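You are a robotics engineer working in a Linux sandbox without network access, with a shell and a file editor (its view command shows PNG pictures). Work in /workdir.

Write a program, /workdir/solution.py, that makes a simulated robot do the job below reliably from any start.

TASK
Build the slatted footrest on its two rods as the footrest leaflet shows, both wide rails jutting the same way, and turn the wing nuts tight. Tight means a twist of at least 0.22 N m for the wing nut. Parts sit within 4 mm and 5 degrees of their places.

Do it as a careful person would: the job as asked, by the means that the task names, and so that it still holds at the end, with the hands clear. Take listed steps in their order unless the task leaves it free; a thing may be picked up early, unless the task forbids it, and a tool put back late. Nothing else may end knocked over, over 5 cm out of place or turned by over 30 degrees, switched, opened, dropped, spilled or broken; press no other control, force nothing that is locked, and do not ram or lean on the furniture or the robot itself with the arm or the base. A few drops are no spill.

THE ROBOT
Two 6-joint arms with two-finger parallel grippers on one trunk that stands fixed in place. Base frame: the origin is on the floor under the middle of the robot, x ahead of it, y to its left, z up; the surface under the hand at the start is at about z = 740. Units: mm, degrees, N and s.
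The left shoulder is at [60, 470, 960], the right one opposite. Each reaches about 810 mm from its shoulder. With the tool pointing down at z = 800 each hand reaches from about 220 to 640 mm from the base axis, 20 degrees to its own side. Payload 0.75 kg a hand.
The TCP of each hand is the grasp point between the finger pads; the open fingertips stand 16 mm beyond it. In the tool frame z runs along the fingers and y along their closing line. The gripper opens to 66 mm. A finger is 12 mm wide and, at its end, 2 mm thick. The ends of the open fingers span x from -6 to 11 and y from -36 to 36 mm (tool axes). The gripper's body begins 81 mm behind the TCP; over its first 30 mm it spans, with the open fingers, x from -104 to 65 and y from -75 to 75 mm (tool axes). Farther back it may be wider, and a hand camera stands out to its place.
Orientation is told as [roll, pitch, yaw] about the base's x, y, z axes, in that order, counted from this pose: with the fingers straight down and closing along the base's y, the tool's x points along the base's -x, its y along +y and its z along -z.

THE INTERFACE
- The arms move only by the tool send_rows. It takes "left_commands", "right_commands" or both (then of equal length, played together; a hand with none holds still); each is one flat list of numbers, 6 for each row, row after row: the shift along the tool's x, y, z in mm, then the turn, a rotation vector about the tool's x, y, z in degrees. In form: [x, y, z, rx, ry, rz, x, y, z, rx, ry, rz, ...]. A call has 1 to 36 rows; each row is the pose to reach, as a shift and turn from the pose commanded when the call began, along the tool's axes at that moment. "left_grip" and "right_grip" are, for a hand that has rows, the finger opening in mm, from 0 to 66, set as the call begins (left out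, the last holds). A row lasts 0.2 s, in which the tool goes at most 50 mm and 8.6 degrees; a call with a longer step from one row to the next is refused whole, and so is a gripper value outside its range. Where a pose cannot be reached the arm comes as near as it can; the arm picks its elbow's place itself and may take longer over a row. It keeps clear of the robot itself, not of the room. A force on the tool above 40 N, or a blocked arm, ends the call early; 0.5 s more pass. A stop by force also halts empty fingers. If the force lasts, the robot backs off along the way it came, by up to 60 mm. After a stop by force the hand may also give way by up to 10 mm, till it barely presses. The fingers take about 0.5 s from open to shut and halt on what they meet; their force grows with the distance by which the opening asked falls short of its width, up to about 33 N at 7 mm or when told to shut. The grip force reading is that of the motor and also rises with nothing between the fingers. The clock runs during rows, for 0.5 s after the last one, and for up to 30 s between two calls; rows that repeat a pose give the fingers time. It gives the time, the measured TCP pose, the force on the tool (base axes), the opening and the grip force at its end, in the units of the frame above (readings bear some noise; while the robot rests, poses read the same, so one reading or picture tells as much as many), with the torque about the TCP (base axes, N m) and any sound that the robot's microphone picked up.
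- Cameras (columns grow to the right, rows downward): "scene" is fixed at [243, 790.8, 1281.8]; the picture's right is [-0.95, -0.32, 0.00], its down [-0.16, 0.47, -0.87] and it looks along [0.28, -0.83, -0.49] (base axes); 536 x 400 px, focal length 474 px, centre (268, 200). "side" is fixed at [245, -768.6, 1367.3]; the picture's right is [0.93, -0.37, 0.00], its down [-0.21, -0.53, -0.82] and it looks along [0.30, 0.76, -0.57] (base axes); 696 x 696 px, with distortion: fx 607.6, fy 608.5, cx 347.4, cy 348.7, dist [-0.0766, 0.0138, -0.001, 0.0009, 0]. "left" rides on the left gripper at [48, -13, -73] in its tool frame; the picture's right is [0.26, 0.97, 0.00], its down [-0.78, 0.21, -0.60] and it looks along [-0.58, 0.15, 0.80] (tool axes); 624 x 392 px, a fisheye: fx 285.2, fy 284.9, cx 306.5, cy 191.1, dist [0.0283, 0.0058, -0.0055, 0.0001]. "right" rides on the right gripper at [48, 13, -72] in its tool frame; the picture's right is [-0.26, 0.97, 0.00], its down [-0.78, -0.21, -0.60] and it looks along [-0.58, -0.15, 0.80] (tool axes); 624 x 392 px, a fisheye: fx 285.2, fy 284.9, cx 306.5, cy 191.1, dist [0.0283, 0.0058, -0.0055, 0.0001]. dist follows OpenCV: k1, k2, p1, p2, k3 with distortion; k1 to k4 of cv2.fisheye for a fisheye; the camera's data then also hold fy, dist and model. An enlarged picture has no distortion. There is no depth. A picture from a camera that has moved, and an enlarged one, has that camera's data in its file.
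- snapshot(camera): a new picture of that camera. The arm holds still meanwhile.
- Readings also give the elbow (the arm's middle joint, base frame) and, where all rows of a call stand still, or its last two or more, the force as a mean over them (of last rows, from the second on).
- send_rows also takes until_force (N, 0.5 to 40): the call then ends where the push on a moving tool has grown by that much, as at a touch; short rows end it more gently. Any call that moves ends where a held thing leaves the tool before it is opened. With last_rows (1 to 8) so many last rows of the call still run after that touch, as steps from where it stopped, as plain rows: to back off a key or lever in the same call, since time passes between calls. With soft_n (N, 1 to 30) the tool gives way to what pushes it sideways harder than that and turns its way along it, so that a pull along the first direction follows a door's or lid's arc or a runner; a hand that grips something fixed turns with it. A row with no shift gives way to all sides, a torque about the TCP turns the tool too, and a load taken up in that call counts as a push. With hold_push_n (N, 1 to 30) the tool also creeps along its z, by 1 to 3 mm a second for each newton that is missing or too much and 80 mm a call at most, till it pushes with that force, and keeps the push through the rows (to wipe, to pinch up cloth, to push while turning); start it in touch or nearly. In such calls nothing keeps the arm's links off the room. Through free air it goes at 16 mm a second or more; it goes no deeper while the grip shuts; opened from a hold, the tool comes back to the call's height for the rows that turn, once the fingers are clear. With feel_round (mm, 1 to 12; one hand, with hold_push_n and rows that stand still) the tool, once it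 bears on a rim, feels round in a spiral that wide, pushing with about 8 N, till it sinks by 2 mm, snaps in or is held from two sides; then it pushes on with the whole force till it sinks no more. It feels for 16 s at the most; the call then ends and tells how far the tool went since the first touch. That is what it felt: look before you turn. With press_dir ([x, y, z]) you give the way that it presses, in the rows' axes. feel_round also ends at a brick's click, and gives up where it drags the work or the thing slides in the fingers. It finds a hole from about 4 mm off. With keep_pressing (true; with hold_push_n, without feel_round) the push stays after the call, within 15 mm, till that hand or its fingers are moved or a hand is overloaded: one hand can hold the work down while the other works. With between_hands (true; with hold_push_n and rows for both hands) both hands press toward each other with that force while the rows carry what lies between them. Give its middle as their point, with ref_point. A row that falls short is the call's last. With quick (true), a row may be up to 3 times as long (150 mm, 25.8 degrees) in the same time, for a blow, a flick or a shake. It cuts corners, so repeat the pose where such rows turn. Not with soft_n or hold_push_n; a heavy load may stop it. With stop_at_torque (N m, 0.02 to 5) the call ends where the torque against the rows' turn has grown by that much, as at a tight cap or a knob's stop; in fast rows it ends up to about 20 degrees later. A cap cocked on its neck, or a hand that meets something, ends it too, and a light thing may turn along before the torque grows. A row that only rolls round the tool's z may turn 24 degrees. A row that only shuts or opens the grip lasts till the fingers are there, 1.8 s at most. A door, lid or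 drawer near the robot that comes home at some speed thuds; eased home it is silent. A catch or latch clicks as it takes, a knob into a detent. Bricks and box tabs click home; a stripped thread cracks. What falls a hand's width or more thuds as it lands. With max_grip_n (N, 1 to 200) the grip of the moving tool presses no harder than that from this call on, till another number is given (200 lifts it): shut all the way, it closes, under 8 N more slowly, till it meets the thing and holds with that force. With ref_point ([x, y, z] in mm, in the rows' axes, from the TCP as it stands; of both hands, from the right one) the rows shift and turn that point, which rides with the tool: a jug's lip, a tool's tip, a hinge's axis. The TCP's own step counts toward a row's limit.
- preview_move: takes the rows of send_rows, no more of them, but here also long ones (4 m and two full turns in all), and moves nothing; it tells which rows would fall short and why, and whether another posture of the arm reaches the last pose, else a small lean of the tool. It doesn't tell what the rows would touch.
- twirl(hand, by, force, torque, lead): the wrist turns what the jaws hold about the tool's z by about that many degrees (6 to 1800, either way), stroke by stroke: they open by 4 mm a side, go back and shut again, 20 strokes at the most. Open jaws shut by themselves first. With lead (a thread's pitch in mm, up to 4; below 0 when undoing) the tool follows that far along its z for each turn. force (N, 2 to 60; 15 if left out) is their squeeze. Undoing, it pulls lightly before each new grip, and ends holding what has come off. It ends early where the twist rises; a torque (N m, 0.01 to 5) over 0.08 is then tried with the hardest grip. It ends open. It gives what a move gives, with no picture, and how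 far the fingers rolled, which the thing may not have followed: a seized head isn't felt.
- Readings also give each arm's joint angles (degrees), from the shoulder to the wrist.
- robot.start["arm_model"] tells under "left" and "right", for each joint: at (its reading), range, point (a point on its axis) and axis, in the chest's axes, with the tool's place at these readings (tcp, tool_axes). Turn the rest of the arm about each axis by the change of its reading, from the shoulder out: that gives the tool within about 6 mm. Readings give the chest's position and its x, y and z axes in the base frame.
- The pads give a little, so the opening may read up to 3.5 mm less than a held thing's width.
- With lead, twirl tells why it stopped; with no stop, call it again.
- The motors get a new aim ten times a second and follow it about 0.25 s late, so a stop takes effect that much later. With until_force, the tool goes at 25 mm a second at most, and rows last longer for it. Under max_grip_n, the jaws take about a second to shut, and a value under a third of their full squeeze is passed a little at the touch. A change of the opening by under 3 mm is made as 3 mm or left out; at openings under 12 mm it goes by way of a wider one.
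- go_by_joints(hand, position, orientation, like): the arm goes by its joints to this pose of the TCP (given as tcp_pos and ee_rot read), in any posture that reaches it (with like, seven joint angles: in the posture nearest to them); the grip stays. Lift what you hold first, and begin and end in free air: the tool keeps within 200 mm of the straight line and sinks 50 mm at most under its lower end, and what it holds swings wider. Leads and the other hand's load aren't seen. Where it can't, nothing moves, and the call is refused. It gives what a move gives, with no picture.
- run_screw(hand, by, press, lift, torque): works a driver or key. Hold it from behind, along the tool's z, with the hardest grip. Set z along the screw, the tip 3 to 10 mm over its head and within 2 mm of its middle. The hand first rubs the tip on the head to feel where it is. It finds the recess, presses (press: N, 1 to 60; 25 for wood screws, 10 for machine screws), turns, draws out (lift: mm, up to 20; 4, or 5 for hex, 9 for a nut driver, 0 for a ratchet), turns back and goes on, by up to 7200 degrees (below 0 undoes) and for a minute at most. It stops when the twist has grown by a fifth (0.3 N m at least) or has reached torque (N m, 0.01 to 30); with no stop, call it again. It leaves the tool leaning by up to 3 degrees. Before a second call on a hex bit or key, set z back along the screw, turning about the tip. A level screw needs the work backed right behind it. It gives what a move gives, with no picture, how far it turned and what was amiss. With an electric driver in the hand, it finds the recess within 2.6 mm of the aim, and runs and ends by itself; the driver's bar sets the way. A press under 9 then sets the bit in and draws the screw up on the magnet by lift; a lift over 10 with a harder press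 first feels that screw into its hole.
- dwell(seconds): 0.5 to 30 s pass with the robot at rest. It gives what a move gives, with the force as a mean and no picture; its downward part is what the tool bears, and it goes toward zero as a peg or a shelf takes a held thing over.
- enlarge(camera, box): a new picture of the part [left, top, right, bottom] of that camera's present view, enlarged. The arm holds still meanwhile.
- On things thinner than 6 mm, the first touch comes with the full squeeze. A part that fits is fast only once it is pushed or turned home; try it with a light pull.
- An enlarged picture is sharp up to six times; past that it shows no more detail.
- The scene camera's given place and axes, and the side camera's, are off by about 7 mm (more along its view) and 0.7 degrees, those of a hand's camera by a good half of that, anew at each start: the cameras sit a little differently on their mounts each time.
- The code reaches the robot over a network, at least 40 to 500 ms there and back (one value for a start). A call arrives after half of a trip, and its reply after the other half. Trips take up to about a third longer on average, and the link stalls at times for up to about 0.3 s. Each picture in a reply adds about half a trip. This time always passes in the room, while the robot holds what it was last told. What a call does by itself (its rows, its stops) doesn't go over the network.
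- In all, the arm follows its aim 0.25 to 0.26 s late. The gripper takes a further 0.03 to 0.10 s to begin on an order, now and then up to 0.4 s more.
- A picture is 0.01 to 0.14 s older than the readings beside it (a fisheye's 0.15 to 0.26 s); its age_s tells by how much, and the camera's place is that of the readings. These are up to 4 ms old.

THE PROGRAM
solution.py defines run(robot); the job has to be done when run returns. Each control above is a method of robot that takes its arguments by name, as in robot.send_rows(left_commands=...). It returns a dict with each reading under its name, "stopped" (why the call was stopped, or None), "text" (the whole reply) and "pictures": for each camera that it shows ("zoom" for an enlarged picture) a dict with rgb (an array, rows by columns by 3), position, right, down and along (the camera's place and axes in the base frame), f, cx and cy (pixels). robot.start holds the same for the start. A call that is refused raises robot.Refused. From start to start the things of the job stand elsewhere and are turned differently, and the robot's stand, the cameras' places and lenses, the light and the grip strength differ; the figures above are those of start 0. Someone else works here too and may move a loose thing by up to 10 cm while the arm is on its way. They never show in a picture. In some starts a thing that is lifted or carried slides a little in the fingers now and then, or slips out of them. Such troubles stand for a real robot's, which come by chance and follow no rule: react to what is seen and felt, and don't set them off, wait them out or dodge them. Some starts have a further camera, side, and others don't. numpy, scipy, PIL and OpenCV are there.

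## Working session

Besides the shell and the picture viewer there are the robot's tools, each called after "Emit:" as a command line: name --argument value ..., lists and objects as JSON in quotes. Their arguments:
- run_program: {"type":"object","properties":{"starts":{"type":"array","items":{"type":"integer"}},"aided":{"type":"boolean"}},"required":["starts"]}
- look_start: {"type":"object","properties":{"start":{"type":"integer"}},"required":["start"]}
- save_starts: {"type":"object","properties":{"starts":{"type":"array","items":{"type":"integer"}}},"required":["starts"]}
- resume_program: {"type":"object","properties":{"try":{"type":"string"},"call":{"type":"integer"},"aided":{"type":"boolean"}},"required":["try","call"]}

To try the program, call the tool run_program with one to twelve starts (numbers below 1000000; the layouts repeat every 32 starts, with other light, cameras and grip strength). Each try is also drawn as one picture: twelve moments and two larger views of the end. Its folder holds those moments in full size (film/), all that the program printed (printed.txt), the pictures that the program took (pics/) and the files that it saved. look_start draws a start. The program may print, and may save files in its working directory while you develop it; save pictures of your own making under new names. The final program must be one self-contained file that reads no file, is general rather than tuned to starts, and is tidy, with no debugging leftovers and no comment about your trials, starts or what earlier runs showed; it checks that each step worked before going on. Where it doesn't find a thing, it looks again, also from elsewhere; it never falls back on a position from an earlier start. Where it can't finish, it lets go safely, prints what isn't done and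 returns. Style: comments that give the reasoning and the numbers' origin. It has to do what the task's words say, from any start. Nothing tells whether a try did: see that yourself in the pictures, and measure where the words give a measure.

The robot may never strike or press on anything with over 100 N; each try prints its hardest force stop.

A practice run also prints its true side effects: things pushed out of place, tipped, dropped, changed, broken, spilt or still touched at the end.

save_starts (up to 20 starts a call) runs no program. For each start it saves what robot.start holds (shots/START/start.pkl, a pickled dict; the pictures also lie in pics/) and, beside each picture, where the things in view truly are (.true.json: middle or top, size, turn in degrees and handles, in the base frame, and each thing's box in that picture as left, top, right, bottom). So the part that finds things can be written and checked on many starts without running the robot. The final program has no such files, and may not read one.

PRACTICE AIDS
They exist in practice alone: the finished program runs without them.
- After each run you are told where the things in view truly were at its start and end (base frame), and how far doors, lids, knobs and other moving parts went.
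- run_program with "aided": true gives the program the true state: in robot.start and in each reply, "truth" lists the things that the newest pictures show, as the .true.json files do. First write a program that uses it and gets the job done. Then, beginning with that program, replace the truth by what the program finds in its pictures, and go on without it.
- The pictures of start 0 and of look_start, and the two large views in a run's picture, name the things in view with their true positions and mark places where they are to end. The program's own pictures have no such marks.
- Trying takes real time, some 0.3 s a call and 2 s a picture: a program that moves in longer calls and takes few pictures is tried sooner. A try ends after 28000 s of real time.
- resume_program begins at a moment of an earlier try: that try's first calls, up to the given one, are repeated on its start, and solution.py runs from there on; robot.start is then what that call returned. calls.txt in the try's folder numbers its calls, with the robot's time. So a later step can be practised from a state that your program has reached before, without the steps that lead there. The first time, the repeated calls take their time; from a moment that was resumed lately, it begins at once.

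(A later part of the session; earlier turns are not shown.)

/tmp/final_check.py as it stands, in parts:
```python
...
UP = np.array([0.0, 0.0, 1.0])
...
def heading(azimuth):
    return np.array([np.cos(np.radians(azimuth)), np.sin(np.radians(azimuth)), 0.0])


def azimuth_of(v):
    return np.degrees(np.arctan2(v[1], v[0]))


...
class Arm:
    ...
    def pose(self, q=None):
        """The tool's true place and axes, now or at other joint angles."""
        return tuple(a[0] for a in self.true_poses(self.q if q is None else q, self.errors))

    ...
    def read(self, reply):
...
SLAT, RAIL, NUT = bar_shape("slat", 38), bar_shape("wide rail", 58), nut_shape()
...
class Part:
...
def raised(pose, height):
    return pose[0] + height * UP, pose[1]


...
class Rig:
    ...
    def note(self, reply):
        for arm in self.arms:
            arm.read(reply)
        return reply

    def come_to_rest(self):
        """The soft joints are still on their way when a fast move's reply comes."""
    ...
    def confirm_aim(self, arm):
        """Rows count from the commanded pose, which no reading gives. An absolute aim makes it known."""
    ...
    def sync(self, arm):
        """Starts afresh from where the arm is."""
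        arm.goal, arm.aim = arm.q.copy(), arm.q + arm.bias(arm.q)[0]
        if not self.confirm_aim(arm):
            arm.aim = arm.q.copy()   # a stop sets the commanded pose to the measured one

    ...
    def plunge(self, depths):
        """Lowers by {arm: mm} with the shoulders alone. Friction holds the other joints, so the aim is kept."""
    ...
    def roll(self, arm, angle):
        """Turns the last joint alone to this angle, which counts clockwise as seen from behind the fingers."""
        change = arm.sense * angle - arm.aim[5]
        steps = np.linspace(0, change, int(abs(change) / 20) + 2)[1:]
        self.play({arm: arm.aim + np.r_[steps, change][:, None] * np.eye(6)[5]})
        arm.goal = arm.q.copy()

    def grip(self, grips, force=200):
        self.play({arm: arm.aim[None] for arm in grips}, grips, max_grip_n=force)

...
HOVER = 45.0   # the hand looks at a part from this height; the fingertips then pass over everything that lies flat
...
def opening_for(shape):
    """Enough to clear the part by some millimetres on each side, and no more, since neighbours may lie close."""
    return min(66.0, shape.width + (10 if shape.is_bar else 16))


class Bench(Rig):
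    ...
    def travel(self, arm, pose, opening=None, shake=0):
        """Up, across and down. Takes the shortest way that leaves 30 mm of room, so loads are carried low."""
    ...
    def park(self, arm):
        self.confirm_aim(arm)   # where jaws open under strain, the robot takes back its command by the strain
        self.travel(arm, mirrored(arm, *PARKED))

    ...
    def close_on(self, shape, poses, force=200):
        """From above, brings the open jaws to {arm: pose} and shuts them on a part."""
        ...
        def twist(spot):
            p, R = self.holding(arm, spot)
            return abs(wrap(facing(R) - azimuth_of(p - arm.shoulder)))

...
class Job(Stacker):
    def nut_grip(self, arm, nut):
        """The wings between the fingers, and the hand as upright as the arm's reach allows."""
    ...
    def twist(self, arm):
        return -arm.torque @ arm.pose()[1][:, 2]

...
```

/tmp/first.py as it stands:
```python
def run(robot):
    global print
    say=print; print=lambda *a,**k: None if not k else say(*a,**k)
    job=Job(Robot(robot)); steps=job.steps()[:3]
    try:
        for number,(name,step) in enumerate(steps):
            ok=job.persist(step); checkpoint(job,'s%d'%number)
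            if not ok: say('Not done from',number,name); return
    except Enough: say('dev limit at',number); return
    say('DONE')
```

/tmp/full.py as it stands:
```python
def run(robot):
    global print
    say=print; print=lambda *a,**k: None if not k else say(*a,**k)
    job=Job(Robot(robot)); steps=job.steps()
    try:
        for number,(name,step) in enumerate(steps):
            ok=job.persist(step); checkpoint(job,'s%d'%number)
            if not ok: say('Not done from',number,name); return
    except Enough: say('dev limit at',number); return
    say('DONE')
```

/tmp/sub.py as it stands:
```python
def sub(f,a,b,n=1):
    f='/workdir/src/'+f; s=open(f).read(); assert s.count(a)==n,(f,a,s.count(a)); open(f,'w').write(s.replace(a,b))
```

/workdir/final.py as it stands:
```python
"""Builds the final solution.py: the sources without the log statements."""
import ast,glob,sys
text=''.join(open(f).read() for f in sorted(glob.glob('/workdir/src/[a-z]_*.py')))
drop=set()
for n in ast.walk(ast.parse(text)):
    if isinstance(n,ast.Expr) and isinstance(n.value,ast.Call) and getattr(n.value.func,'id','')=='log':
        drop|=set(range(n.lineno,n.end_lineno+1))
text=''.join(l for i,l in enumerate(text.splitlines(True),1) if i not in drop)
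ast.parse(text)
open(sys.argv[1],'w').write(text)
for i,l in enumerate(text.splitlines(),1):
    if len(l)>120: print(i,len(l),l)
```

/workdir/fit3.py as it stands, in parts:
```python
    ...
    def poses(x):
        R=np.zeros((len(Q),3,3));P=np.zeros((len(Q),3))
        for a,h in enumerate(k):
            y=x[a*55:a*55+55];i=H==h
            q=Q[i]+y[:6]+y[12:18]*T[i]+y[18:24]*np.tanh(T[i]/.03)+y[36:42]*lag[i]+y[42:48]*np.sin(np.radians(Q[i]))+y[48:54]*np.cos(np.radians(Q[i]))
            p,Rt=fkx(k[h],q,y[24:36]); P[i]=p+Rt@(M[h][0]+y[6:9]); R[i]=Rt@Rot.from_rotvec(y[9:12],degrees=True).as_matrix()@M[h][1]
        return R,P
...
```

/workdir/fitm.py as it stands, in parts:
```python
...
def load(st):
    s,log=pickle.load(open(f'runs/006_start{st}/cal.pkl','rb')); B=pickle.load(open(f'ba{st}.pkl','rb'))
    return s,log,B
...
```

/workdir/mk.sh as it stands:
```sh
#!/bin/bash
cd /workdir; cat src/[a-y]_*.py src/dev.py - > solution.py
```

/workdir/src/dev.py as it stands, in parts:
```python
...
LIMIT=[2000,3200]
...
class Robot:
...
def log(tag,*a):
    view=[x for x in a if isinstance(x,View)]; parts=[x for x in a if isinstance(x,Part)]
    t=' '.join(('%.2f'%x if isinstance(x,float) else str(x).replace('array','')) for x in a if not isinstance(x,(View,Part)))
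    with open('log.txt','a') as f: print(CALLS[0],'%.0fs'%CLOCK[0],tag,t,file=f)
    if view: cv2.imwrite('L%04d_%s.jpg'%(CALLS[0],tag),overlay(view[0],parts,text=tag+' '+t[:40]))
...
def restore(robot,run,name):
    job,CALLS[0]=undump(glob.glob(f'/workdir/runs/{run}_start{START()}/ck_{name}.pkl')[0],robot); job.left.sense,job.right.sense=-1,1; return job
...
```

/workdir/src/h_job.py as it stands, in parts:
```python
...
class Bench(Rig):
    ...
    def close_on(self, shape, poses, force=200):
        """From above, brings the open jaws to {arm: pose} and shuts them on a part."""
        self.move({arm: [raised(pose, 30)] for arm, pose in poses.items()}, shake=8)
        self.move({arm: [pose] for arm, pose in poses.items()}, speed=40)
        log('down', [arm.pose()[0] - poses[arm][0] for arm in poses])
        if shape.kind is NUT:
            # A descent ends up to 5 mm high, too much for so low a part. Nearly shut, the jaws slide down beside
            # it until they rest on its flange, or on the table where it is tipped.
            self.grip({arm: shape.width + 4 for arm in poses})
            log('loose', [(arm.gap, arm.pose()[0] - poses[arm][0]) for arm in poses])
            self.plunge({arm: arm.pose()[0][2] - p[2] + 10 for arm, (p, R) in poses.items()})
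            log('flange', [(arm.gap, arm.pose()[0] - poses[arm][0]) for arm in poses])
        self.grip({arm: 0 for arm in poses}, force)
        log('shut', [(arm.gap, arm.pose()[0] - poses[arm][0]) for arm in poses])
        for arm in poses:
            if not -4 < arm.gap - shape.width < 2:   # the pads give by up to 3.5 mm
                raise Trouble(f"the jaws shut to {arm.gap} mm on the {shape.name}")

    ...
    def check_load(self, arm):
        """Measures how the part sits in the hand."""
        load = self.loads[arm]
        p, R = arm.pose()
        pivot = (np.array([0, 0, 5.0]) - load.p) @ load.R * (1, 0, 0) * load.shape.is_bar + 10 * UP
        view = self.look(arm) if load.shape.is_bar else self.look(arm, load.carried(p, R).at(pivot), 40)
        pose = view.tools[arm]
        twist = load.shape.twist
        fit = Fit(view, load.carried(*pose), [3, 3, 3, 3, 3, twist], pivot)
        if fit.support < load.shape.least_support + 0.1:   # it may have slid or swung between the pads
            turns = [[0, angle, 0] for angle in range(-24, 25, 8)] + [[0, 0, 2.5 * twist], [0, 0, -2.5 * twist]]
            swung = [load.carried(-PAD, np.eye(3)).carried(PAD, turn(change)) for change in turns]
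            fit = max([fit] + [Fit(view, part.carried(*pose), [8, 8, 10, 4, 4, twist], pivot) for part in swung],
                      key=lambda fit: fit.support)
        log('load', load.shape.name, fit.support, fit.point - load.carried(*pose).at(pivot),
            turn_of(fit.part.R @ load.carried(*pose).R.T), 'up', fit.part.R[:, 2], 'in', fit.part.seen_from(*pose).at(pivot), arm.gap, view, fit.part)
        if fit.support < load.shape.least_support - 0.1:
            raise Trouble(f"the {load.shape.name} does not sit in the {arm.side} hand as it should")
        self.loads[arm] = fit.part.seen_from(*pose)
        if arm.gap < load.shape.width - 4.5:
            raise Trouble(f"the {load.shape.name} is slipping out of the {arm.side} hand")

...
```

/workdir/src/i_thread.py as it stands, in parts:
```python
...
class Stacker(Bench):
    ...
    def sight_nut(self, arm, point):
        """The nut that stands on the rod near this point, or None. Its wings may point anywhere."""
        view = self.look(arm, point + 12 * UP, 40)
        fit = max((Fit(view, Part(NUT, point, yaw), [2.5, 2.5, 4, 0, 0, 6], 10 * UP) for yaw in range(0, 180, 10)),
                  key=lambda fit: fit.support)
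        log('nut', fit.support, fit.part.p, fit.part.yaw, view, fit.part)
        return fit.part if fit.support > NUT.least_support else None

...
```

View /workdir/v/m.png

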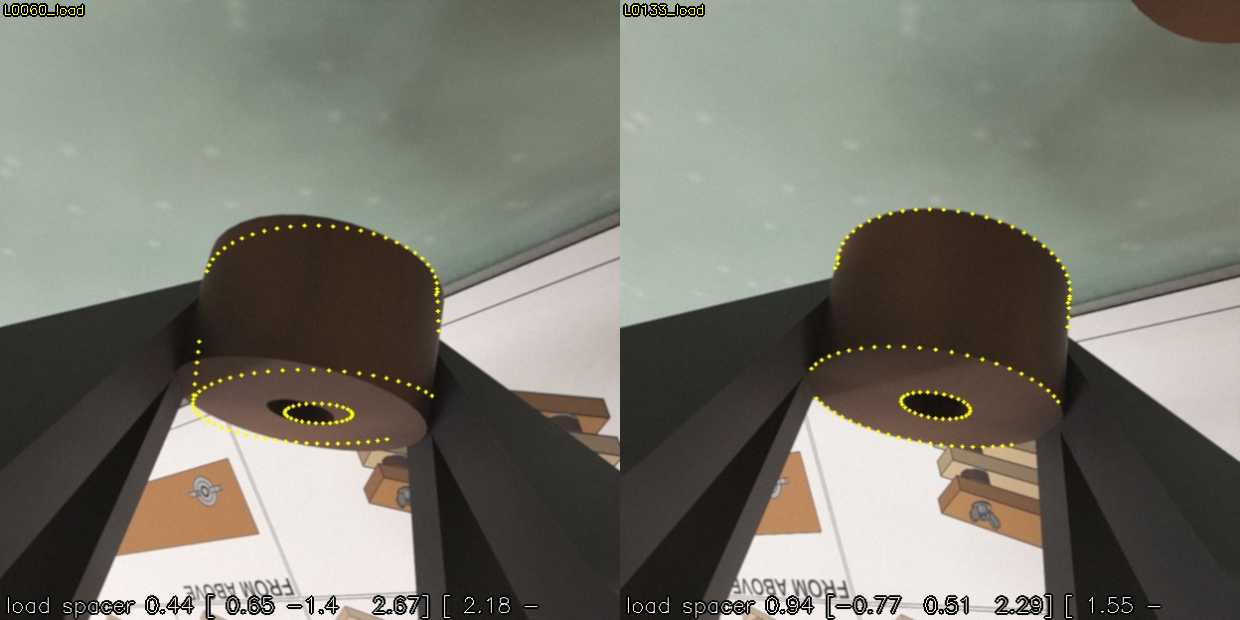

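```bash
cd /workdir; cat > /tmp/e4.py <<'E'
import sys; sys.path.insert(0,'/tmp')
from sub import sub
sub('h_job.py','''        if fit.support < load.shape.least_support + 0.1:   # it may have slid or swung between the pads
            turns = [[0, angle, 0] for angle in range(-24, 25, 8)] + [[0, 0, 2.5 * twist], [0, 0, -2.5 * twist]]
''','''        if fit.support < load.shape.least_support + 0.1:   # it may have slid, swung or squared itself between the pads
            turns = [[0, angle, 0] for angle in range(-24, 25, 8)]
            turns += [sign * np.array(change) for change in ([12, 0, 0], [0, 0, 2.5 * twist]) for sign in (1, -1)]
''')
sub('h_job.py','''        if shape.kind is NUT:
            # A descent ends up to 5 mm high, too much for so low a part. Nearly shut, the jaws slide down beside
            # it until they rest on its flange, or on the table where it is tipped.
''','''        # Friction in the shoulder ends a descent some millimetres high, up to 9 at full stretch.
        short = {arm: arm.pose()[0][2] - p[2] for arm, (p, R) in poses.items()}
        if shape.kind is NUT:
            # Nearly shut, the jaws slide down beside it until they rest on its flange, or on the table.
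''')
sub('h_job.py','''            self.plunge({arm: arm.pose()[0][2] - p[2] + 10 for arm, (p, R) in poses.items()})
            log('flange', [(arm.gap, arm.pose()[0] - poses[arm][0]) for arm in poses])
''','''            self.plunge({arm: arm.pose()[0][2] - p[2] + 10 for arm, (p, R) in poses.items()})
            log('flange', [(arm.gap, arm.pose()[0] - poses[arm][0]) for arm in poses])
        elif max(short.values()) > 4.5:   # the same friction takes as much again off a second try
            self.plunge({arm: 2 * short[arm] + 2 for arm in poses})
            log('deeper', [(arm.gap, arm.pose()[0] - poses[arm][0]) for arm in poses])
''')
sub('h_job.py','''            self.plunge({arm: arm.pose()[0][2] - p[2] + 10 for arm, (p, R) in poses.items()})
''','''            self.plunge({arm: short[arm] + 10 for arm in poses})
''')
E
python3 /tmp/e4.py; grep -h -A1 -E " down " runs/041_*/log.txt | grep -B1 loose | grep -v '^--' | python3 -c "
import sys,re,numpy as np
L=sys.stdin.read().strip().split('\n'); num=lambda s:[float(x) for x in re.findall(r'-?\d+\.?\d*(?:e-?\d+)?',s)]
d=np.array([(num(a)[-1],num(b)[-1]) for a,b in zip(L[::2],L[1::2])]); print(len(d),np.percentile(d[:,1]-d[:,0],[0,1,10,50,90,99,100]))"; sed -n '/def close_on/,/def pick/p' src/h_job.py
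```

```text
331 [-5.5   -3.665 -0.9    0.21   2.47   5.021  7.6  ]
    def close_on(self, shape, poses, force=200):
        """From above, brings the open jaws to {arm: pose} and shuts them on a part."""
        self.move({arm: [raised(pose, 30)] for arm, pose in poses.items()}, shake=8)
        self.move({arm: [pose] for arm, pose in poses.items()}, speed=40)
        log('down', [arm.pose()[0] - poses[arm][0] for arm in poses])
        # Friction in the shoulder ends a descent some millimetres high, up to 9 at full stretch.
        short = {arm: arm.pose()[0][2] - p[2] for arm, (p, R) in poses.items()}
        if shape.kind is NUT:
            # Nearly shut, the jaws slide down beside it until they rest on its flange, or on the table.
            self.grip({arm: shape.width + 4 for arm in poses})
            log('loose', [(arm.gap, arm.pose()[0] - poses[arm][0]) for arm in poses])
            self.plunge({arm: short[arm] + 10 for arm in poses})
            log('flange', [(arm.gap, arm.pose()[0] - poses[arm][0]) for arm in poses])
        elif max(short.values()) > 4.5:   # the same friction takes as much again off a second try
            self.plunge({arm: 2 * short[arm] + 2 for arm in poses})
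            log('deeper', [(arm.gap, arm.pose()[0] - poses[arm][0]) for arm in poses])
        self.grip({arm: 0 for arm in poses}, force)
        log('shut', [(arm.gap, arm.pose()[0] - poses[arm][0]) for arm in poses])
        for arm in poses:
            if not -4 < arm.gap - shape.width < 2:   # the pads give by up to 3.5 mm
                raise Trouble(f"the jaws shut to {arm.gap} mm on the {shape.name}")

    def pick(self, arms, part, lean=0):
```

```bash
cd /workdir; cat > /tmp/e5.py <<'E'
import sys; sys.path.insert(0,'/tmp')
from sub import sub
sub('h_job.py','''        # Friction in the shoulder ends a descent some millimetres high, up to 9 at full stretch.
        short = {arm: arm.pose()[0][2] - p[2] for arm, (p, R) in poses.items()}
        if shape.kind is NUT:
            # Nearly shut, the jaws slide down beside it until they rest on its flange, or on the table.
            self.grip({arm: shape.width + 4 for arm in poses})
            log('loose', [(arm.gap, arm.pose()[0] - poses[arm][0]) for arm in poses])
            self.plunge({arm: short[arm] + 10 for arm in poses})
''','''        if shape.kind is NUT:
            self.grip({arm: shape.width + 4 for arm in poses})
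        else:
            self.come_to_rest()
        log('loose', [(arm.gap, arm.pose()[0] - poses[arm][0]) for arm in poses])
        # Friction in the shoulder ends a descent some millimetres high, up to 9 at full stretch.
        short = {arm: arm.pose()[0][2] - p[2] for arm, (p, R) in poses.items()}
        if shape.kind is NUT:   # nearly shut, the jaws slide down beside it to its flange, or to the table
            self.plunge({arm: short[arm] + 10 for arm in poses})
''')
E
python3 /tmp/e5.py; sed 's/steps=job.steps()/steps=job.steps()[:2]/' /tmp/full.py > /tmp/first.py; ./mk.sh < /tmp/first.py; python3 final.py /tmp/final_check.py
```

```text
(no output)
```

Emit:
run_program --starts '[141,13,124,122,115]' --aided true

```text
start 141: the program ran to its end; ended at 178 s after 100 calls; force stops 0; side effects: none; picture: runs/043_start141/film.png
truly, at the start (base frame, mm): round spacer middle [507.0, 253.0, 750.0], turned 77.0 degrees; round spacer middle [511.0, 319.0, 750.0], turned 129.0 degrees; footrest slat middle [558.0, -183.0, 750.0], turned 177.0 degrees; round spacer middle [665.0, 179.0, 750.0], turned 88.0 degrees; round spacer middle [611.0, 288.0, 750.0], turned 107.0 degrees; footrest slat middle [562.0, -256.0, 750.0], turned -177.0 degrees; round spacer middle [628.0, 122.0, 750.0], turned 72.0 degrees; round spacer middle [734.0, 325.0, 750.0], turned 117.0 degrees; wide beech rail middle [624.0, -340.0, 750.0], turned -176.0 degrees; wing nut middle [441.0, 144.0, 752.0], turned 101.0 degrees; wing nut middle [342.0, 292.0, 752.0], turned 102.0 degrees; locking peg middle [469.0, 526.0, 760.0], turned 90.0 degrees; peg rest middle [472.0, 550.0, 750.0], turned -90.0 degrees; tote side middle [541.0, 580.0, 788.0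], turned -90.0 degrees; locking peg middle [469.0, 575.0, 760.0], turned 90.0 degrees; tote side middle [593.0, 580.0, 788.0], turned -90.0 degrees
truly, at the end (base frame, mm): round spacer middle [507.0, 253.0, 750.0], turned 77.0 degrees; round spacer middle [511.0, 319.0, 750.0], turned 129.0 degrees; footrest slat middle [558.0, -183.0, 750.0], turned 177.0 degrees; round spacer middle [665.0, 179.0, 750.0], turned 88.0 degrees; round spacer middle [611.0, 288.0, 750.0], turned 107.0 degrees; footrest slat middle [562.0, -256.0, 750.0], turned -177.0 degrees; round spacer middle [548.0, 140.0, 770.0], turned 77.0 degrees; round spacer middle [734.0, 325.0, 750.0], turned 117.0 degrees; wide beech rail middle [624.0, -340.0, 750.0], turned -176.0 degrees; wing nut middle [441.0, 144.0, 752.0], turned 101.0 degrees; wing nut middle [342.0, 292.0, 752.0], turned 102.0 degrees; locking peg middle [469.0, 526.0, 760.0], turned 90.0 degrees; peg rest middle [472.0, 550.0, 750.0], turned -90.0 degrees; locking peg middle [469.0, 575.0, 760.0], turned 90.0 degrees; tote side middle [541.0, 580.0, 788.0], turned -90.0 degrees; tote side middle [593.0, 580.0, 788.0], turned -90.0 degrees
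DONE

start 13: the program ran to its end; ended at 148 s after 98 calls; force stops 0; side effects: none; picture: runs/043_start13/film.png
truly, at the start (base frame, mm): round spacer middle [507.0, 253.0, 750.0], turned 77.0 degrees; round spacer middle [511.0, 319.0, 750.0], turned 129.0 degrees; footrest slat middle [558.0, -183.0, 750.0], turned 177.0 degrees; round spacer middle [665.0, 179.0, 750.0], turned 88.0 degrees; round spacer middle [611.0, 288.0, 750.0], turned 107.0 degrees; footrest slat middle [562.0, -256.0, 750.0], turned -177.0 degrees; round spacer middle [628.0, 122.0, 750.0], turned 72.0 degrees; round spacer middle [734.0, 325.0, 750.0], turned 117.0 degrees; wide beech rail middle [624.0, -340.0, 750.0], turned -176.0 degrees; wing nut middle [441.0, 144.0, 752.0], turned 101.0 degrees; wing nut middle [342.0, 292.0, 752.0], turned 102.0 degrees; locking peg middle [469.0, 526.0, 760.0], turned 90.0 degrees; rail with two rods middle [557.0, 30.0, 817.0], turned -90.0 degrees; peg rest middle [472.0, 550.0, 750.0], turned -90.0 degrees; locking peg middle [469.0, 575.0, 760.0], turned 90.0 degrees
truly, at the end (base frame, mm): round spacer middle [507.0, 253.0, 750.0], turned 77.0 degrees; round spacer middle [511.0, 319.0, 750.0], turned 129.0 degrees; footrest slat middle [558.0, -183.0, 750.0], turned 177.0 degrees; round spacer middle [665.0, 179.0, 750.0], turned 88.0 degrees; round spacer middle [611.0, 288.0, 750.0], turned 107.0 degrees; footrest slat middle [562.0, -256.0, 750.0], turned -177.0 degrees; round spacer middle [548.0, 141.0, 770.0], turned 79.0 degrees; round spacer middle [734.0, 325.0, 750.0], turned 117.0 degrees; wide beech rail middle [624.0, -340.0, 750.0], turned -176.0 degrees; wing nut middle [441.0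, 144.0, 752.0], turned 101.0 degrees; wing nut middle [342.0, 292.0, 752.0], turned 102.0 degrees; locking peg middle [469.0, 526.0, 760.0], turned 90.0 degrees; peg rest middle [472.0, 550.0, 750.0], turned -90.0 degrees; locking peg middle [469.0, 575.0, 760.0], turned 90.0 degrees; tote side middle [541.0, 580.0, 788.0], turned -90.0 degrees; tote side middle [593.0, 580.0, 788.0], turned -90.0 degrees
DONE

start 124: the program ran to its end; ended at 137 s after 85 calls; force stops 0; side effects: none; picture: runs/043_start124/film.png
truly, at the start (base frame, mm): round spacer middle [537.0, 251.0, 750.0], turned 119.0 degrees; round spacer middle [539.0, 317.0, 750.0], turned 72.0 degrees; footrest slat middle [530.0, -178.0, 750.0], turned 177.0 degrees; round spacer middle [672.0, 149.0, 750.0], turned 97.0 degrees; round spacer middle [601.0, 344.0, 750.0], turned 99.0 degrees; footrest slat middle [520.0, -271.0, 750.0], turned -178.0 degrees; round spacer middle [653.0, 206.0, 750.0], turned 78.0 degrees; round spacer middle [620.0, 271.0, 750.0], turned 64.0 degrees; wide beech rail middle [535.0, -352.0, 750.0], turned 178.0 degrees; wing nut middle [339.0, 155.0, 752.0], turned 80.0 degrees; wing nut middle [365.0, 259.0, 752.0], turned 106.0 degrees; locking peg middle [469.0, 526.0, 760.0], turned 90.0 degrees; peg rest middle [472.0, 550.0, 750.0], turned -90.0 degrees; rail with two rods middle [557.0, 30.0, 817.0], turned -90.0 degrees; tote side middle [541.0, 580.0, 788.0], turned -90.0 degrees; locking peg middle [469.0, 574.0, 760.0], turned 90.0 degrees
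truly, at the end (base frame, mm): round spacer middle [537.0, 251.0, 750.0], turned 119.0 degrees; round spacer middle [539.0, 317.0, 750.0], turned 72.0 degrees; footrest slat middle [530.0, -178.0, 750.0], turned 177.0 degrees; round spacer middle [545.0, 140.0, 770.0], turned 121.0 degrees; round spacer middle [601.0, 344.0, 750.0], turned 99.0 degrees; footrest slat middle [520.0, -271.0, 750.0], turned -178.0 degrees; round spacer middle [653.0, 206.0, 750.0], turned 78.0 degrees; round spacer middle [620.0, 271.0, 750.0], turned 64.0 degrees; wide beech rail middle [535.0, -352.0, 750.0], turned 178.0 degrees; wing nut middle [339.0, 155.0, 752.0], turned 80.0 degrees; wing nut middle [365.0, 259.0, 752.0], turned 106.0 degrees; locking peg middle [469.0, 526.0, 760.0], turned 90.0 degrees; locking peg middle [469.0, 574.0, 760.0], turned 90.0 degrees; peg rest middle [472.0, 550.0, 750.0], turned -90.0 degrees; tote side middle [541.0, 580.0, 788.0], turned -90.0 degrees; tote side middle [593.0, 580.0, 788.0], turned -90.0 degrees
DONE

start 122: the program ran to its end; ended at 148 s after 86 calls; force stops 0; side effects: none; picture: runs/043_start122/film.png
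truly, at the start (base frame, mm): round spacer middle [414.0, 185.0, 750.0], turned 109.0 degrees; round spacer middle [502.0, 283.0, 750.0], turned 85.0 degrees; footrest slat middle [539.0, -172.0, 750.0], turned 175.0 degrees; round spacer middle [684.0, 113.0, 750.0], turned 58.0 degrees; round spacer middle [528.0, 355.0, 750.0], turned 73.0 degrees; footrest slat middle [653.0, -267.0, 750.0], turned 174.0 degrees; round spacer middle [683.0, 203.0, 750.0], turned 86.0 degrees; round spacer middle [636.0, 296.0, 750.0], turned 119.0 degrees; wide beech rail middle [563.0, -353.0, 750.0], turned 179.0 degrees; wing nut middle [356.0, 193.0, 752.0], turned 103.0 degrees; wing nut middle [474.0, 346.0, 752.0], turned 82.0 degrees; rail with two rods middle [557.0, 30.0, 817.0], turned -90.0 degrees; locking peg middle [469.0, 526.0, 760.0], turned 90.0 degrees; peg rest middle [472.0, 550.0, 750.0], turned -90.0 degrees; locking peg middle [469.0, 574.0, 760.0], turned 90.0 degrees
truly, at the end (base frame, mm): round spacer middle [414.0, 185.0, 750.0], turned 109.0 degrees; round spacer middle [502.0, 283.0, 750.0], turned 85.0 degrees; footrest slat middle [539.0, -172.0, 750.0], turned 175.0 degrees; round spacer middle [549.0, 140.0, 770.0], turned 36.0 degrees; round spacer middle [528.0, 355.0, 750.0], turned 73.0 degrees; footrest slat middle [653.0, -267.0, 750.0], turned 174.0 degrees; round spacer middle [683.0, 203.0, 750.0], turned 86.0 degrees; round spacer middle [636.0, 296.0, 750.0], turned 119.0 degrees; wide beech rail middle [563.0, -353.0, 750.0], turned 179.0 degrees; wing nut middle [356.0, 193.0, 752.0], turned 103.0 degrees; wing nut middle [474.0, 346.0, 752.0], turned 82.0 degrees; locking peg middle [469.0, 526.0, 760.0], turned 90.0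 degrees; peg rest middle [472.0, 550.0, 750.0], turned -90.0 degrees; locking peg middle [469.0, 574.0, 760.0], turned 90.0 degrees; tote side middle [541.0, 580.0, 788.0], turned -90.0 degrees; tote side middle [593.0, 580.0, 788.0], turned -90.0 degrees
DONE

start 115: the program ran to its end; ended at 121 s after 82 calls; force stops 0; side effects: none; picture: runs/043_start115/film.png
truly, at the start (base frame, mm): round spacer middle [479.0, 233.0, 750.0], turned 57.0 degrees; round spacer middle [459.0, 334.0, 750.0], turned 121.0 degrees; footrest slat middle [579.0, -171.0, 750.0], turned 178.0 degrees; round spacer middle [688.0, 139.0, 750.0], turned 117.0 degrees; round spacer middle [594.0, 305.0, 750.0], turned 120.0 degrees; footrest slat middle [505.0, -239.0, 750.0], turned -178.0 degrees; round spacer middle [603.0, 234.0, 750.0], turned 65.0 degrees; round spacer middle [559.0, 372.0, 750.0], turned 103.0 degrees; wide beech rail middle [623.0, -334.0, 750.0], turned 175.0 degrees; wing nut middle [382.0, 207.0, 752.0], turned 122.0 degrees; wing nut middle [378.0, 298.0, 752.0], turned 85.0 degrees; rail with two rods middle [557.0, 30.0, 817.0], turned -90.0 degrees; locking peg middle [469.0, 526.0, 760.0], turned 90.0 degrees
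truly, at the end (base frame, mm): round spacer middle [479.0, 233.0, 750.0], turned 57.0 degrees; round spacer middle [459.0, 334.0, 750.0], turned 121.0 degrees; footrest slat middle [579.0, -171.0, 750.0], turned 178.0 degrees; round spacer middle [548.0, 139.0, 770.0], turned 125.0 degrees; round spacer middle [594.0, 305.0, 750.0], turned 120.0 degrees; footrest slat middle [505.0, -239.0, 750.0], turned -178.0 degrees; round spacer middle [603.0, 234.0, 750.0], turned 65.0 degrees; round spacer middle [559.0, 372.0, 750.0], turned 103.0 degrees; wide beech rail middle [623.0, -334.0, 750.0], turned 175.0 degrees; wing nut middle [382.0, 207.0, 752.0], turned 122.0 degrees; wing nut middle [378.0, 298.0, 752.0], turned 85.0 degrees; locking peg middle [469.0, 526.0, 760.0], turned 90.0 degrees; peg rest middle [472.0, 550.0, 750.0], turned -90.0 degrees; locking peg middle [469.0, 574.0, 760.0], turned 90.0 degrees; tote side middle [541.0, 580.0, 788.0], turned -90.0 degrees; tote side middle [593.0, 580.0, 788.0], turned -90.0 degrees
DONE
```

```bash
cd /workdir; for s in 141 13 124 122 115; do echo == $s; grep -E "down|loose|deeper|shut|Trouble|load" runs/043_start$s/log.txt | head -5 | cut -c1-170; done
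```

```text
== 141
56 100s down [([ 1.82, -1.09,  5.07])]
57 102s loose [(52.5, ([ 1.31, -0.83,  4.98]))]
58 104s deeper [(52.5, ([ 0.29, -0.04, -0.08]))]
59 105s shut [(32.3, ([0.56, 0.38, 0.02]))]
62 109s load spacer 0.88 [-0.04  0.5   0.53] [ 0.02 -0.26 -0.  ] up [-0.01  0.    1.  ] in [0.62 0.36 9.11] 32.30
== 13
56 86s down [([ 1.66, -0.67,  4.13])]
57 87s loose [(51.8, ([0.75, 0.04, 1.66]))]
58 89s shut [(32.5, ([ 0.44, -0.19,  2.17]))]
61 92s load spacer 0.88 [-0.09  0.62  0.58] [0.04 0.01 0.  ] up [ 0. -0.  1.] in [ 1.74  0.43 10.94] 32.50
64 97s load spacer 0.93 [ 0.02 -0.07 -0.05] [0.   0.14 0.  ] up [ 0. -0.  1.] in [ 1.69  0.41 11.01] 32.50
== 124
56 87s down [([ 1.66, -1.81,  5.42])]
57 88s loose [(51.9, ([ 1.46, -1.81,  5.41]))]
58 90s deeper [(51.9, ([ 0.79, -1.73,  1.87]))]
59 92s shut [(34.3, ([ 1.  , -1.84,  2.58]))]
62 95s load spacer 0.94 [ 0.74 -0.94  0.86] [ 1.58 -0.96 -0.  ] up [-0.01 -0.03  1.  ] in [ 2.8   0.85 11.77] 34.30
== 122
56 90s down [([ 1.94,  0.34, 10.38])]
57 92s loose [(52.0, ([ 2.05,  0.24, 10.48]))]
58 94s deeper [(52.0, ([0.24, 0.97, 0.5 ]))]
59 96s shut [(34.8, ([0.25, 0.87, 0.49]))]
62 99s load spacer 0.96 [0.5  0.27 0.95] [-0.16  0.14 -0.  ] up [0. 0. 1.] in [ 0.38  0.5  10.32] 34.80
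== 115
56 82s down [([ 0.6 , -1.08,  3.82])]
57 83s loose [(51.7, ([ 0.68, -1.07,  3.93]))]
58 84s shut [(32.3, ([ 0.38, -1.26,  3.93]))]
61 87s load spacer 0.94 [-0.29  0.46  0.51] [0.07 0.16 0.  ] up [ 0.01 -0.    1.  ] in [ 4.73  0.17 11.77] 32.30
65 94s load spacer 0.94 [ 0.07 -0.07 -0.11] [-0.03  0.12  0.  ] up [ 0.01 -0.    1.  ] in [ 4.73  0.16 11.91] 32.30
```

```bash
cd /workdir; cp -r src /tmp/src_bak5; python3 final.py solution.py; wc solution.py; head -30 solution.py; grep -n -i -E "log\(|open\(|pickle|start [0-9]|trial|earlier|debug|TODO|truth|runs? showed" solution.py | grep -v "np.log"; python3 -m pyflakes solution.py 2>&1 | head; sed -n '/^class Rig/,/def play/p' solution.py; sed -n '/def choose/,/def put_on/p' solution.py
```

```text
 1684 11562 90880 solution.py
import copy
import functools
import itertools

import cv2
import numpy as np
from scipy import ndimage, sparse
from scipy.optimize import least_squares
from scipy.spatial.transform import Rotation

UP = np.array([0.0, 0.0, 1.0])
TOOL_DOWN = np.diag([-1.0, 1.0, -1.0])   # the tool's axes at orientation [0, 0, 0]
TABLE = 740.0                            # the surface's height, as the task gives it
WORK_AREA = np.array([[230, -470], [880, 465]])   # the part of the table between the shoulders that is searched


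class Trouble(Exception):
    """A step did not work; the text says what was seen."""


def turn(rotvec):
    """Rotation matrices from rotation vectors in degrees."""
    return Rotation.from_rotvec(rotvec, degrees=True).as_matrix()


def turn_of(matrix):
    """Rotation vectors in degrees from rotation matrices."""
    return Rotation.from_matrix(matrix).as_rotvec(degrees=True)


python3.13: No module named pyflakes
class Rig:
    """Both arms with their cameras. All poses are in the calibrated frame."""

    def __init__(self, robot):
        self.robot = robot
        self.left, self.right = self.arms = [Arm(robot.start, side) for side in ("left", "right")]
        self.lenses = {arm: Lens(robot.start["pictures"][arm.side]) for arm in self.arms}
        self.moving = False

    def other(self, arm):
        return self.right if arm is self.left else self.left

    def note(self, reply):
        for arm in self.arms:
            arm.read(reply)
        return reply

    def come_to_rest(self):
        """The soft joints are still on their way when a fast move's reply comes."""
        for _ in range(6):
            if not self.moving:
                return
            before = np.array([arm.q for arm in self.arms])
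            self.note(self.robot.dwell(seconds=0.5))
            self.moving = np.abs([arm.q for arm in self.arms] - before).max() > 0.5

    def confirm_aim(self, arm):
        """Rows count from the commanded pose, which no reading gives. An absolute aim makes it known."""
        p, R = (a[0] for a in arm.chain(arm.aim)[:2])
        angles = Rotation.from_matrix(R @ TOOL_DOWN).as_euler("xyz", degrees=True)
        try:
            self.note(self.robot.go_by_joints(hand=arm.side, position=p.tolist(), orientation=angles.tolist(),
                                              like=np.insert(arm.aim, 2, 0.0).tolist()))
            return True
        except self.robot.Refused:
            return False

    def sync(self, arm):
        """Starts afresh from where the arm is."""
        arm.goal, arm.aim = arm.q.copy(), arm.q + arm.bias(arm.q)[0]
        if not self.confirm_aim(arm):
            arm.aim = arm.q.copy()   # a stop sets the commanded pose to the measured one

    def play(self, aims, grips=None, **options):
    def choose(self, parts, lean):
        """Of these parts the one to take next, and the arm that gets it best; None where there is no room at any."""
        slats = [Part(SLAT, self.base.at(RAIL.holes.mean(0) + layer * LAYER * UP), self.base.yaw) for layer in (2, 4)]
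        best, best_score = None, np.inf
        for part in parts:
            costs = {arm: self.plan_grips([arm], part, lean)[1] for arm in self.arms}
            arm = min(costs, key=costs.get)
            score = costs[arm]
            if part.shape is SPACER and score < np.inf:   # it goes first where the slats, once on, would bar the way
                score -= 4 * min(self.plan_grips([arm], part, lean, slats)[1] - score, 100)
            if score < best_score:
                best, best_score = (part, arm), score
        return best

    def fetch(self, shape, arms):
        """Gets a part of this kind into these hands, with the lean that they need at the rods."""
        # Leaning outward adds reach, and lets the camera look under the load. The nut's short hub allows least.
        lean = {SPACER: 30, NUT: 18}.get(shape, 22)
        tipped = self.choose([part for part in self.loose if part.shape is TIPPED.get(shape)], FULL_LEAN)
        if tipped:
            self.stand_up(*tipped)
        chosen = self.choose([part for part in self.loose if part.shape is shape], lean)
        if not chosen:
            raise Trouble(f"no {shape.name} was found where the fingers can get at it")
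        part, giver = chosen
        poses, cost = self.plan_grips(arms, part, lean)
        if shape.is_bar:   # it has to lie as on the rods, and a wide rail to jut the same way as the base rail
            ready = cost < 25 and abs(wrap(part.yaw - self.base.yaw, 360 if shape is RAIL else 180)) < 10
        else:
            ready = cost < np.inf and lean_of(poses[arms[0]][1]) > lean - 7
        if not ready:
            self.pick([giver], part, 6 if shape is NUT else lean)
            part = self.lay_down(giver, self.free_spot(giver, arms, lean))
            if giver not in arms:
                self.park(giver)
        self.pick(arms, part, lean)

    def put_on(self, place, arms):
```

```bash
cd /workdir; tail -2 runs/041_start156/calls.txt; cat > /tmp/tight.py <<'E'
def run(robot):
    LIMIT[:]=[1400,4000]
    job=restore(Robot(robot),'041','s11'); job.note(robot.start); job.moving=True; job.come_to_rest()
    for arm in job.arms: job.sync(arm)
    for arm,place in zip(job.arms,job.stack[-2:]):
        outward=heading(azimuth_of(place.p-arm.shoulder))
        job.travel(arm, raised(job.nut_grip(arm, Part(NUT, place.p, azimuth_of(outward))), HOVER), opening_for(NUT))
        free=[]
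        for k in range(1,7): job.roll(arm,arm.sense*arm.aim[5]+1); free.append(round(float(job.twist(arm)),2))
        print(arm.side,'twist read in free air',free)
        job.roll(arm,0); point=place.p-7*UP
        for target in (0.42,0.52):
            nut=job.sight_nut(arm,point); point=nut.p
            p,R=job.nut_grip(arm,nut); job.close_on(NUT,{arm:(p-1.5*outward,R)})
            out=[]
            while job.twist(arm)<target and len(out)<20:
                job.roll(arm,arm.sense*arm.aim[5]+1); out.append((round(float(arm.sense*arm.q[5]),1),round(float(job.twist(arm)),2)))
            job.grip({arm:opening_for(NUT)}); job.plunge({arm:-40}); job.roll(arm,0); job.confirm_aim(arm)
            after=job.sight_nut(arm,point)
            print(arm.side,out,'yaw before %.1f after %.1f'%(nut.yaw,after.yaw))
        job.park(arm)
E
./mk.sh < /tmp/tight.py
```

```text
987 1875.6 s go_by_joints
988 1879.8 s send_rows
```

Emit:
resume_program --try "041_start156" --call 988

```text
start 156: the program ran to its end; ended at 2114 s after 153 calls; force stops 0; side effects: none; picture: runs/044_start156/film.png
truly, at the start (base frame, mm): round spacer middle [537.0, 251.0, 750.0], turned 119.0 degrees; round spacer middle [539.0, 317.0, 750.0], turned 72.0 degrees; footrest slat middle [530.0, -178.0, 750.0], turned 177.0 degrees; round spacer middle [672.0, 149.0, 750.0], turned 97.0 degrees; round spacer middle [601.0, 344.0, 750.0], turned 99.0 degrees; footrest slat middle [520.0, -271.0, 750.0], turned -178.0 degrees; round spacer middle [653.0, 206.0, 750.0], turned 78.0 degrees; round spacer middle [620.0, 271.0, 750.0], turned 64.0 degrees; wide beech rail middle [535.0, -352.0, 750.0], turned 178.0 degrees; wing nut middle [339.0, 155.0, 752.0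], turned 80.0 degrees; wing nut middle [365.0, 259.0, 752.0], turned 106.0 degrees; locking peg middle [469.0, 526.0, 760.0], turned 90.0 degrees; rail with two rods middle [557.0, 30.0, 817.0], turned -90.0 degrees; peg rest middle [472.0, 550.0, 750.0], turned -90.0 degrees; locking peg middle [469.0, 574.0, 760.0], turned 90.0 degrees; tote side middle [541.0, 580.0, 788.0], turned -90.0 degrees
truly, at the end (base frame, mm): round spacer middle [546.0, 138.0, 810.0], turned 78.0 degrees; round spacer middle [546.0, 139.0, 850.0], turned 80.0 degrees; footrest slat middle [546.0, 28.0, 790.0], turned -90.0 degrees; round spacer middle [546.0, -80.0, 770.0], turned 61.0 degrees; round spacer middle [545.0, -80.0, 850.0], turned 60.0 degrees; footrest slat middle [546.0, 29.0, 830.0], turned -90.0 degrees; round spacer middle [546.0, 138.0, 770.0], turned 78.0 degrees; round spacer middle [545.0, -81.0, 810.0], turned 33.0 degrees; wide beech rail middle [556.0, 29.0, 870.0], turned -90.0 degrees; wing nut middle [546.0, -81.0, 892.0], turned -11.0 degrees; wing nut middle [547.0, 139.0, 892.0], turned 112.0 degrees; locking peg middle [469.0, 526.0, 760.0], turned 90.0 degrees; locking peg middle [469.0, 574.0, 760.0], turned 90.0 degrees; peg rest middle [472.0, 550.0, 750.0], turned -90.0 degrees; tote side middle [541.0, 580.0, 788.0], turned -90.0 degrees; short board stand middle [567.0, 580.0, 758.0], turned 0.0 degrees
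left twist read in free air [0.01, 0.03, 0.01, 0.02, 0.04, 0.0]
left [(32.0, 0.11), (32.8, 0.2), (33.7, 0.2), (34.6, 0.18), (36.1, 0.14), (37.0, 0.14), (38.1, 0.11), (38.8, 0.14), (40.1, 0.07), (41.3, 0.07), (42.2, 0.08), (43.2, 0.08), (44.4, 0.07), (45.7, 0.02), (46.4, 0.06), (47.6, 0.01), (49.0, -0.06), (49.8, 0.03), (50.6, 0.03), (51.2, 0.1)] yaw before 111.4 after 111.4
left [(32.2, 0.12), (34.0, -0.0), (34.9, -0.02), (35.9, 0.03), (37.0, 0.03), (37.6, 0.02), (38.6, 0.05), (39.5, 0.05), (40.2, 0.07), (41.3, 0.11), (42.4, 0.09), (43.2, 0.15), (44.1, 0.12), (45.0, 0.13), (45.7, 0.16), (47.2, 0.16), (47.7, 0.18), (48.9, 0.19), (49.9, 0.22), (50.6, 0.23)] yaw before 111.4 after 111.2
right twist read in free air [-0.01, 0.03, -0.0, 0.03, 0.04, 0.05]
right [(44.8, 0.13), (45.4, 0.18), (46.6, 0.16), (47.6, 0.15), (48.7, 0.19), (50.7, 0.06), (51.0, 0.1), (52.7, 0.03), (53.9, 0.05), (54.5, 0.04), (55.5, 0.02), (56.5, 0.04), (57.3, 0.07), (58.2, 0.05), (59.2, 0.12), (60.3, 0.09), (61.1, 0.12), (62.0, 0.11), (62.8, 0.08), (63.5, 0.16)] yaw before 169.2 after 169.1
right [(44.9, 0.1), (45.6, 0.17), (46.6, 0.19), (47.8, 0.16), (48.8, 0.14), (49.8, 0.16), (50.8, 0.12), (52.0, 0.12), (53.4, 0.12), (54.3, 0.1), (55.3, 0.13), (56.3, 0.13), (57.4, 0.08), (58.5, 0.06), (59.5, 0.05), (60.7, 0.04), (62.3, -0.03), (62.9, 0.04), (63.5, 0.06), (64.3, 0.12)] yaw before 169.1 after 169.2
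```

```bash
cd /workdir; ls; ls src; wc -l src/*.py; cat final.py; cat mk.sh; cat /tmp/tight.py; cat /tmp/full.py
```

```text
ba.py
ba0.pkl
ba1.pkl
ba2.pkl
final.py
fit2.py
fit3.py
fitm.py
geo.py
grid.py
lay.py
lib.py
lv.py
mk.sh
mont.py
pics
runs
shots
solution.py
src
start0
t1.py
t10.py
t11.py
t12.py
t13.py
t14.py
t15.py
t2.py
t3.py
t4.py
t5.py
t6.py
t7.py
t8.py
t9.py
t_cal.py
t_plan.py
t_sv.py
tab.py
v
a_base.py
b_arm.py
c_view.py
d_parts.py
dev.py
e_fit.py
e_fit2.py
f_plan.py
g_rig.py
h_job.py
i_thread.py
j_nuts.py
kin.py
z_run.py
   61 src/a_base.py
  128 src/b_arm.py
  208 src/c_view.py
  133 src/d_parts.py
   71 src/dev.py
   85 src/e_fit.py
  179 src/e_fit2.py
  114 src/f_plan.py
  141 src/g_rig.py
  286 src/h_job.py
  240 src/i_thread.py
  121 src/j_nuts.py
   25 src/kin.py
   10 src/z_run.py
 1802 total
"""Builds the final solution.py: the sources without the log statements."""
import ast,glob,sys
text=''.join(open(f).read() for f in sorted(glob.glob('/workdir/src/[a-z]_*.py')))
drop=set()
for n in ast.walk(ast.parse(text)):
    if isinstance(n,ast.Expr) and isinstance(n.value,ast.Call) and getattr(n.value.func,'id','')=='log':
        drop|=set(range(n.lineno,n.end_lineno+1))
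text=''.join(l for i,l in enumerate(text.splitlines(True),1) if i not in drop)
ast.parse(text)
open(sys.argv[1],'w').write(text)
for i,l in enumerate(text.splitlines(),1):
    if len(l)>120: print(i,len(l),l)
#!/bin/bash
cd /workdir; cat src/[a-y]_*.py src/dev.py - > solution.py
def run(robot):
    LIMIT[:]=[1400,4000]
    job=restore(Robot(robot),'041','s11'); job.note(robot.start); job.moving=True; job.come_to_rest()
    for arm in job.arms: job.sync(arm)
    for arm,place in zip(job.arms,job.stack[-2:]):
        outward=heading(azimuth_of(place.p-arm.shoulder))
        job.travel(arm, raised(job.nut_grip(arm, Part(NUT, place.p, azimuth_of(outward))), HOVER), opening_for(NUT))
        free=[]
        for k in range(1,7): job.roll(arm,arm.sense*arm.aim[5]+1); free.append(round(float(job.twist(arm)),2))
        print(arm.side,'twist read in free air',free)
        job.roll(arm,0); point=place.p-7*UP
        for target in (0.42,0.52):
            nut=job.sight_nut(arm,point); point=nut.p
            p,R=job.nut_grip(arm,nut); job.close_on(NUT,{arm:(p-1.5*outward,R)})
            out=[]
            while job.twist(arm)<target and len(out)<20:
                job.roll(arm,arm.sense*arm.aim[5]+1); out.append((round(float(arm.sense*arm.q[5]),1),round(float(job.twist(arm)),2)))
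            job.grip({arm:opening_for(NUT)}); job.plunge({arm:-40}); job.roll(arm,0); job.confirm_aim(arm)
            after=job.sight_nut(arm,point)
            print(arm.side,out,'yaw before %.1f after %.1f'%(nut.yaw,after.yaw))
        job.park(arm)
def run(robot):
    global print
    say=print; print=lambda *a,**k: None if not k else say(*a,**k)
    job=Job(Robot(robot)); steps=job.steps()
    try:
        for number,(name,step) in enumerate(steps):
            ok=job.persist(step); checkpoint(job,'s%d'%number)
            if not ok: say('Not done from',number,name); return
    except Enough: say('dev limit at',number); return
    say('DONE')
```

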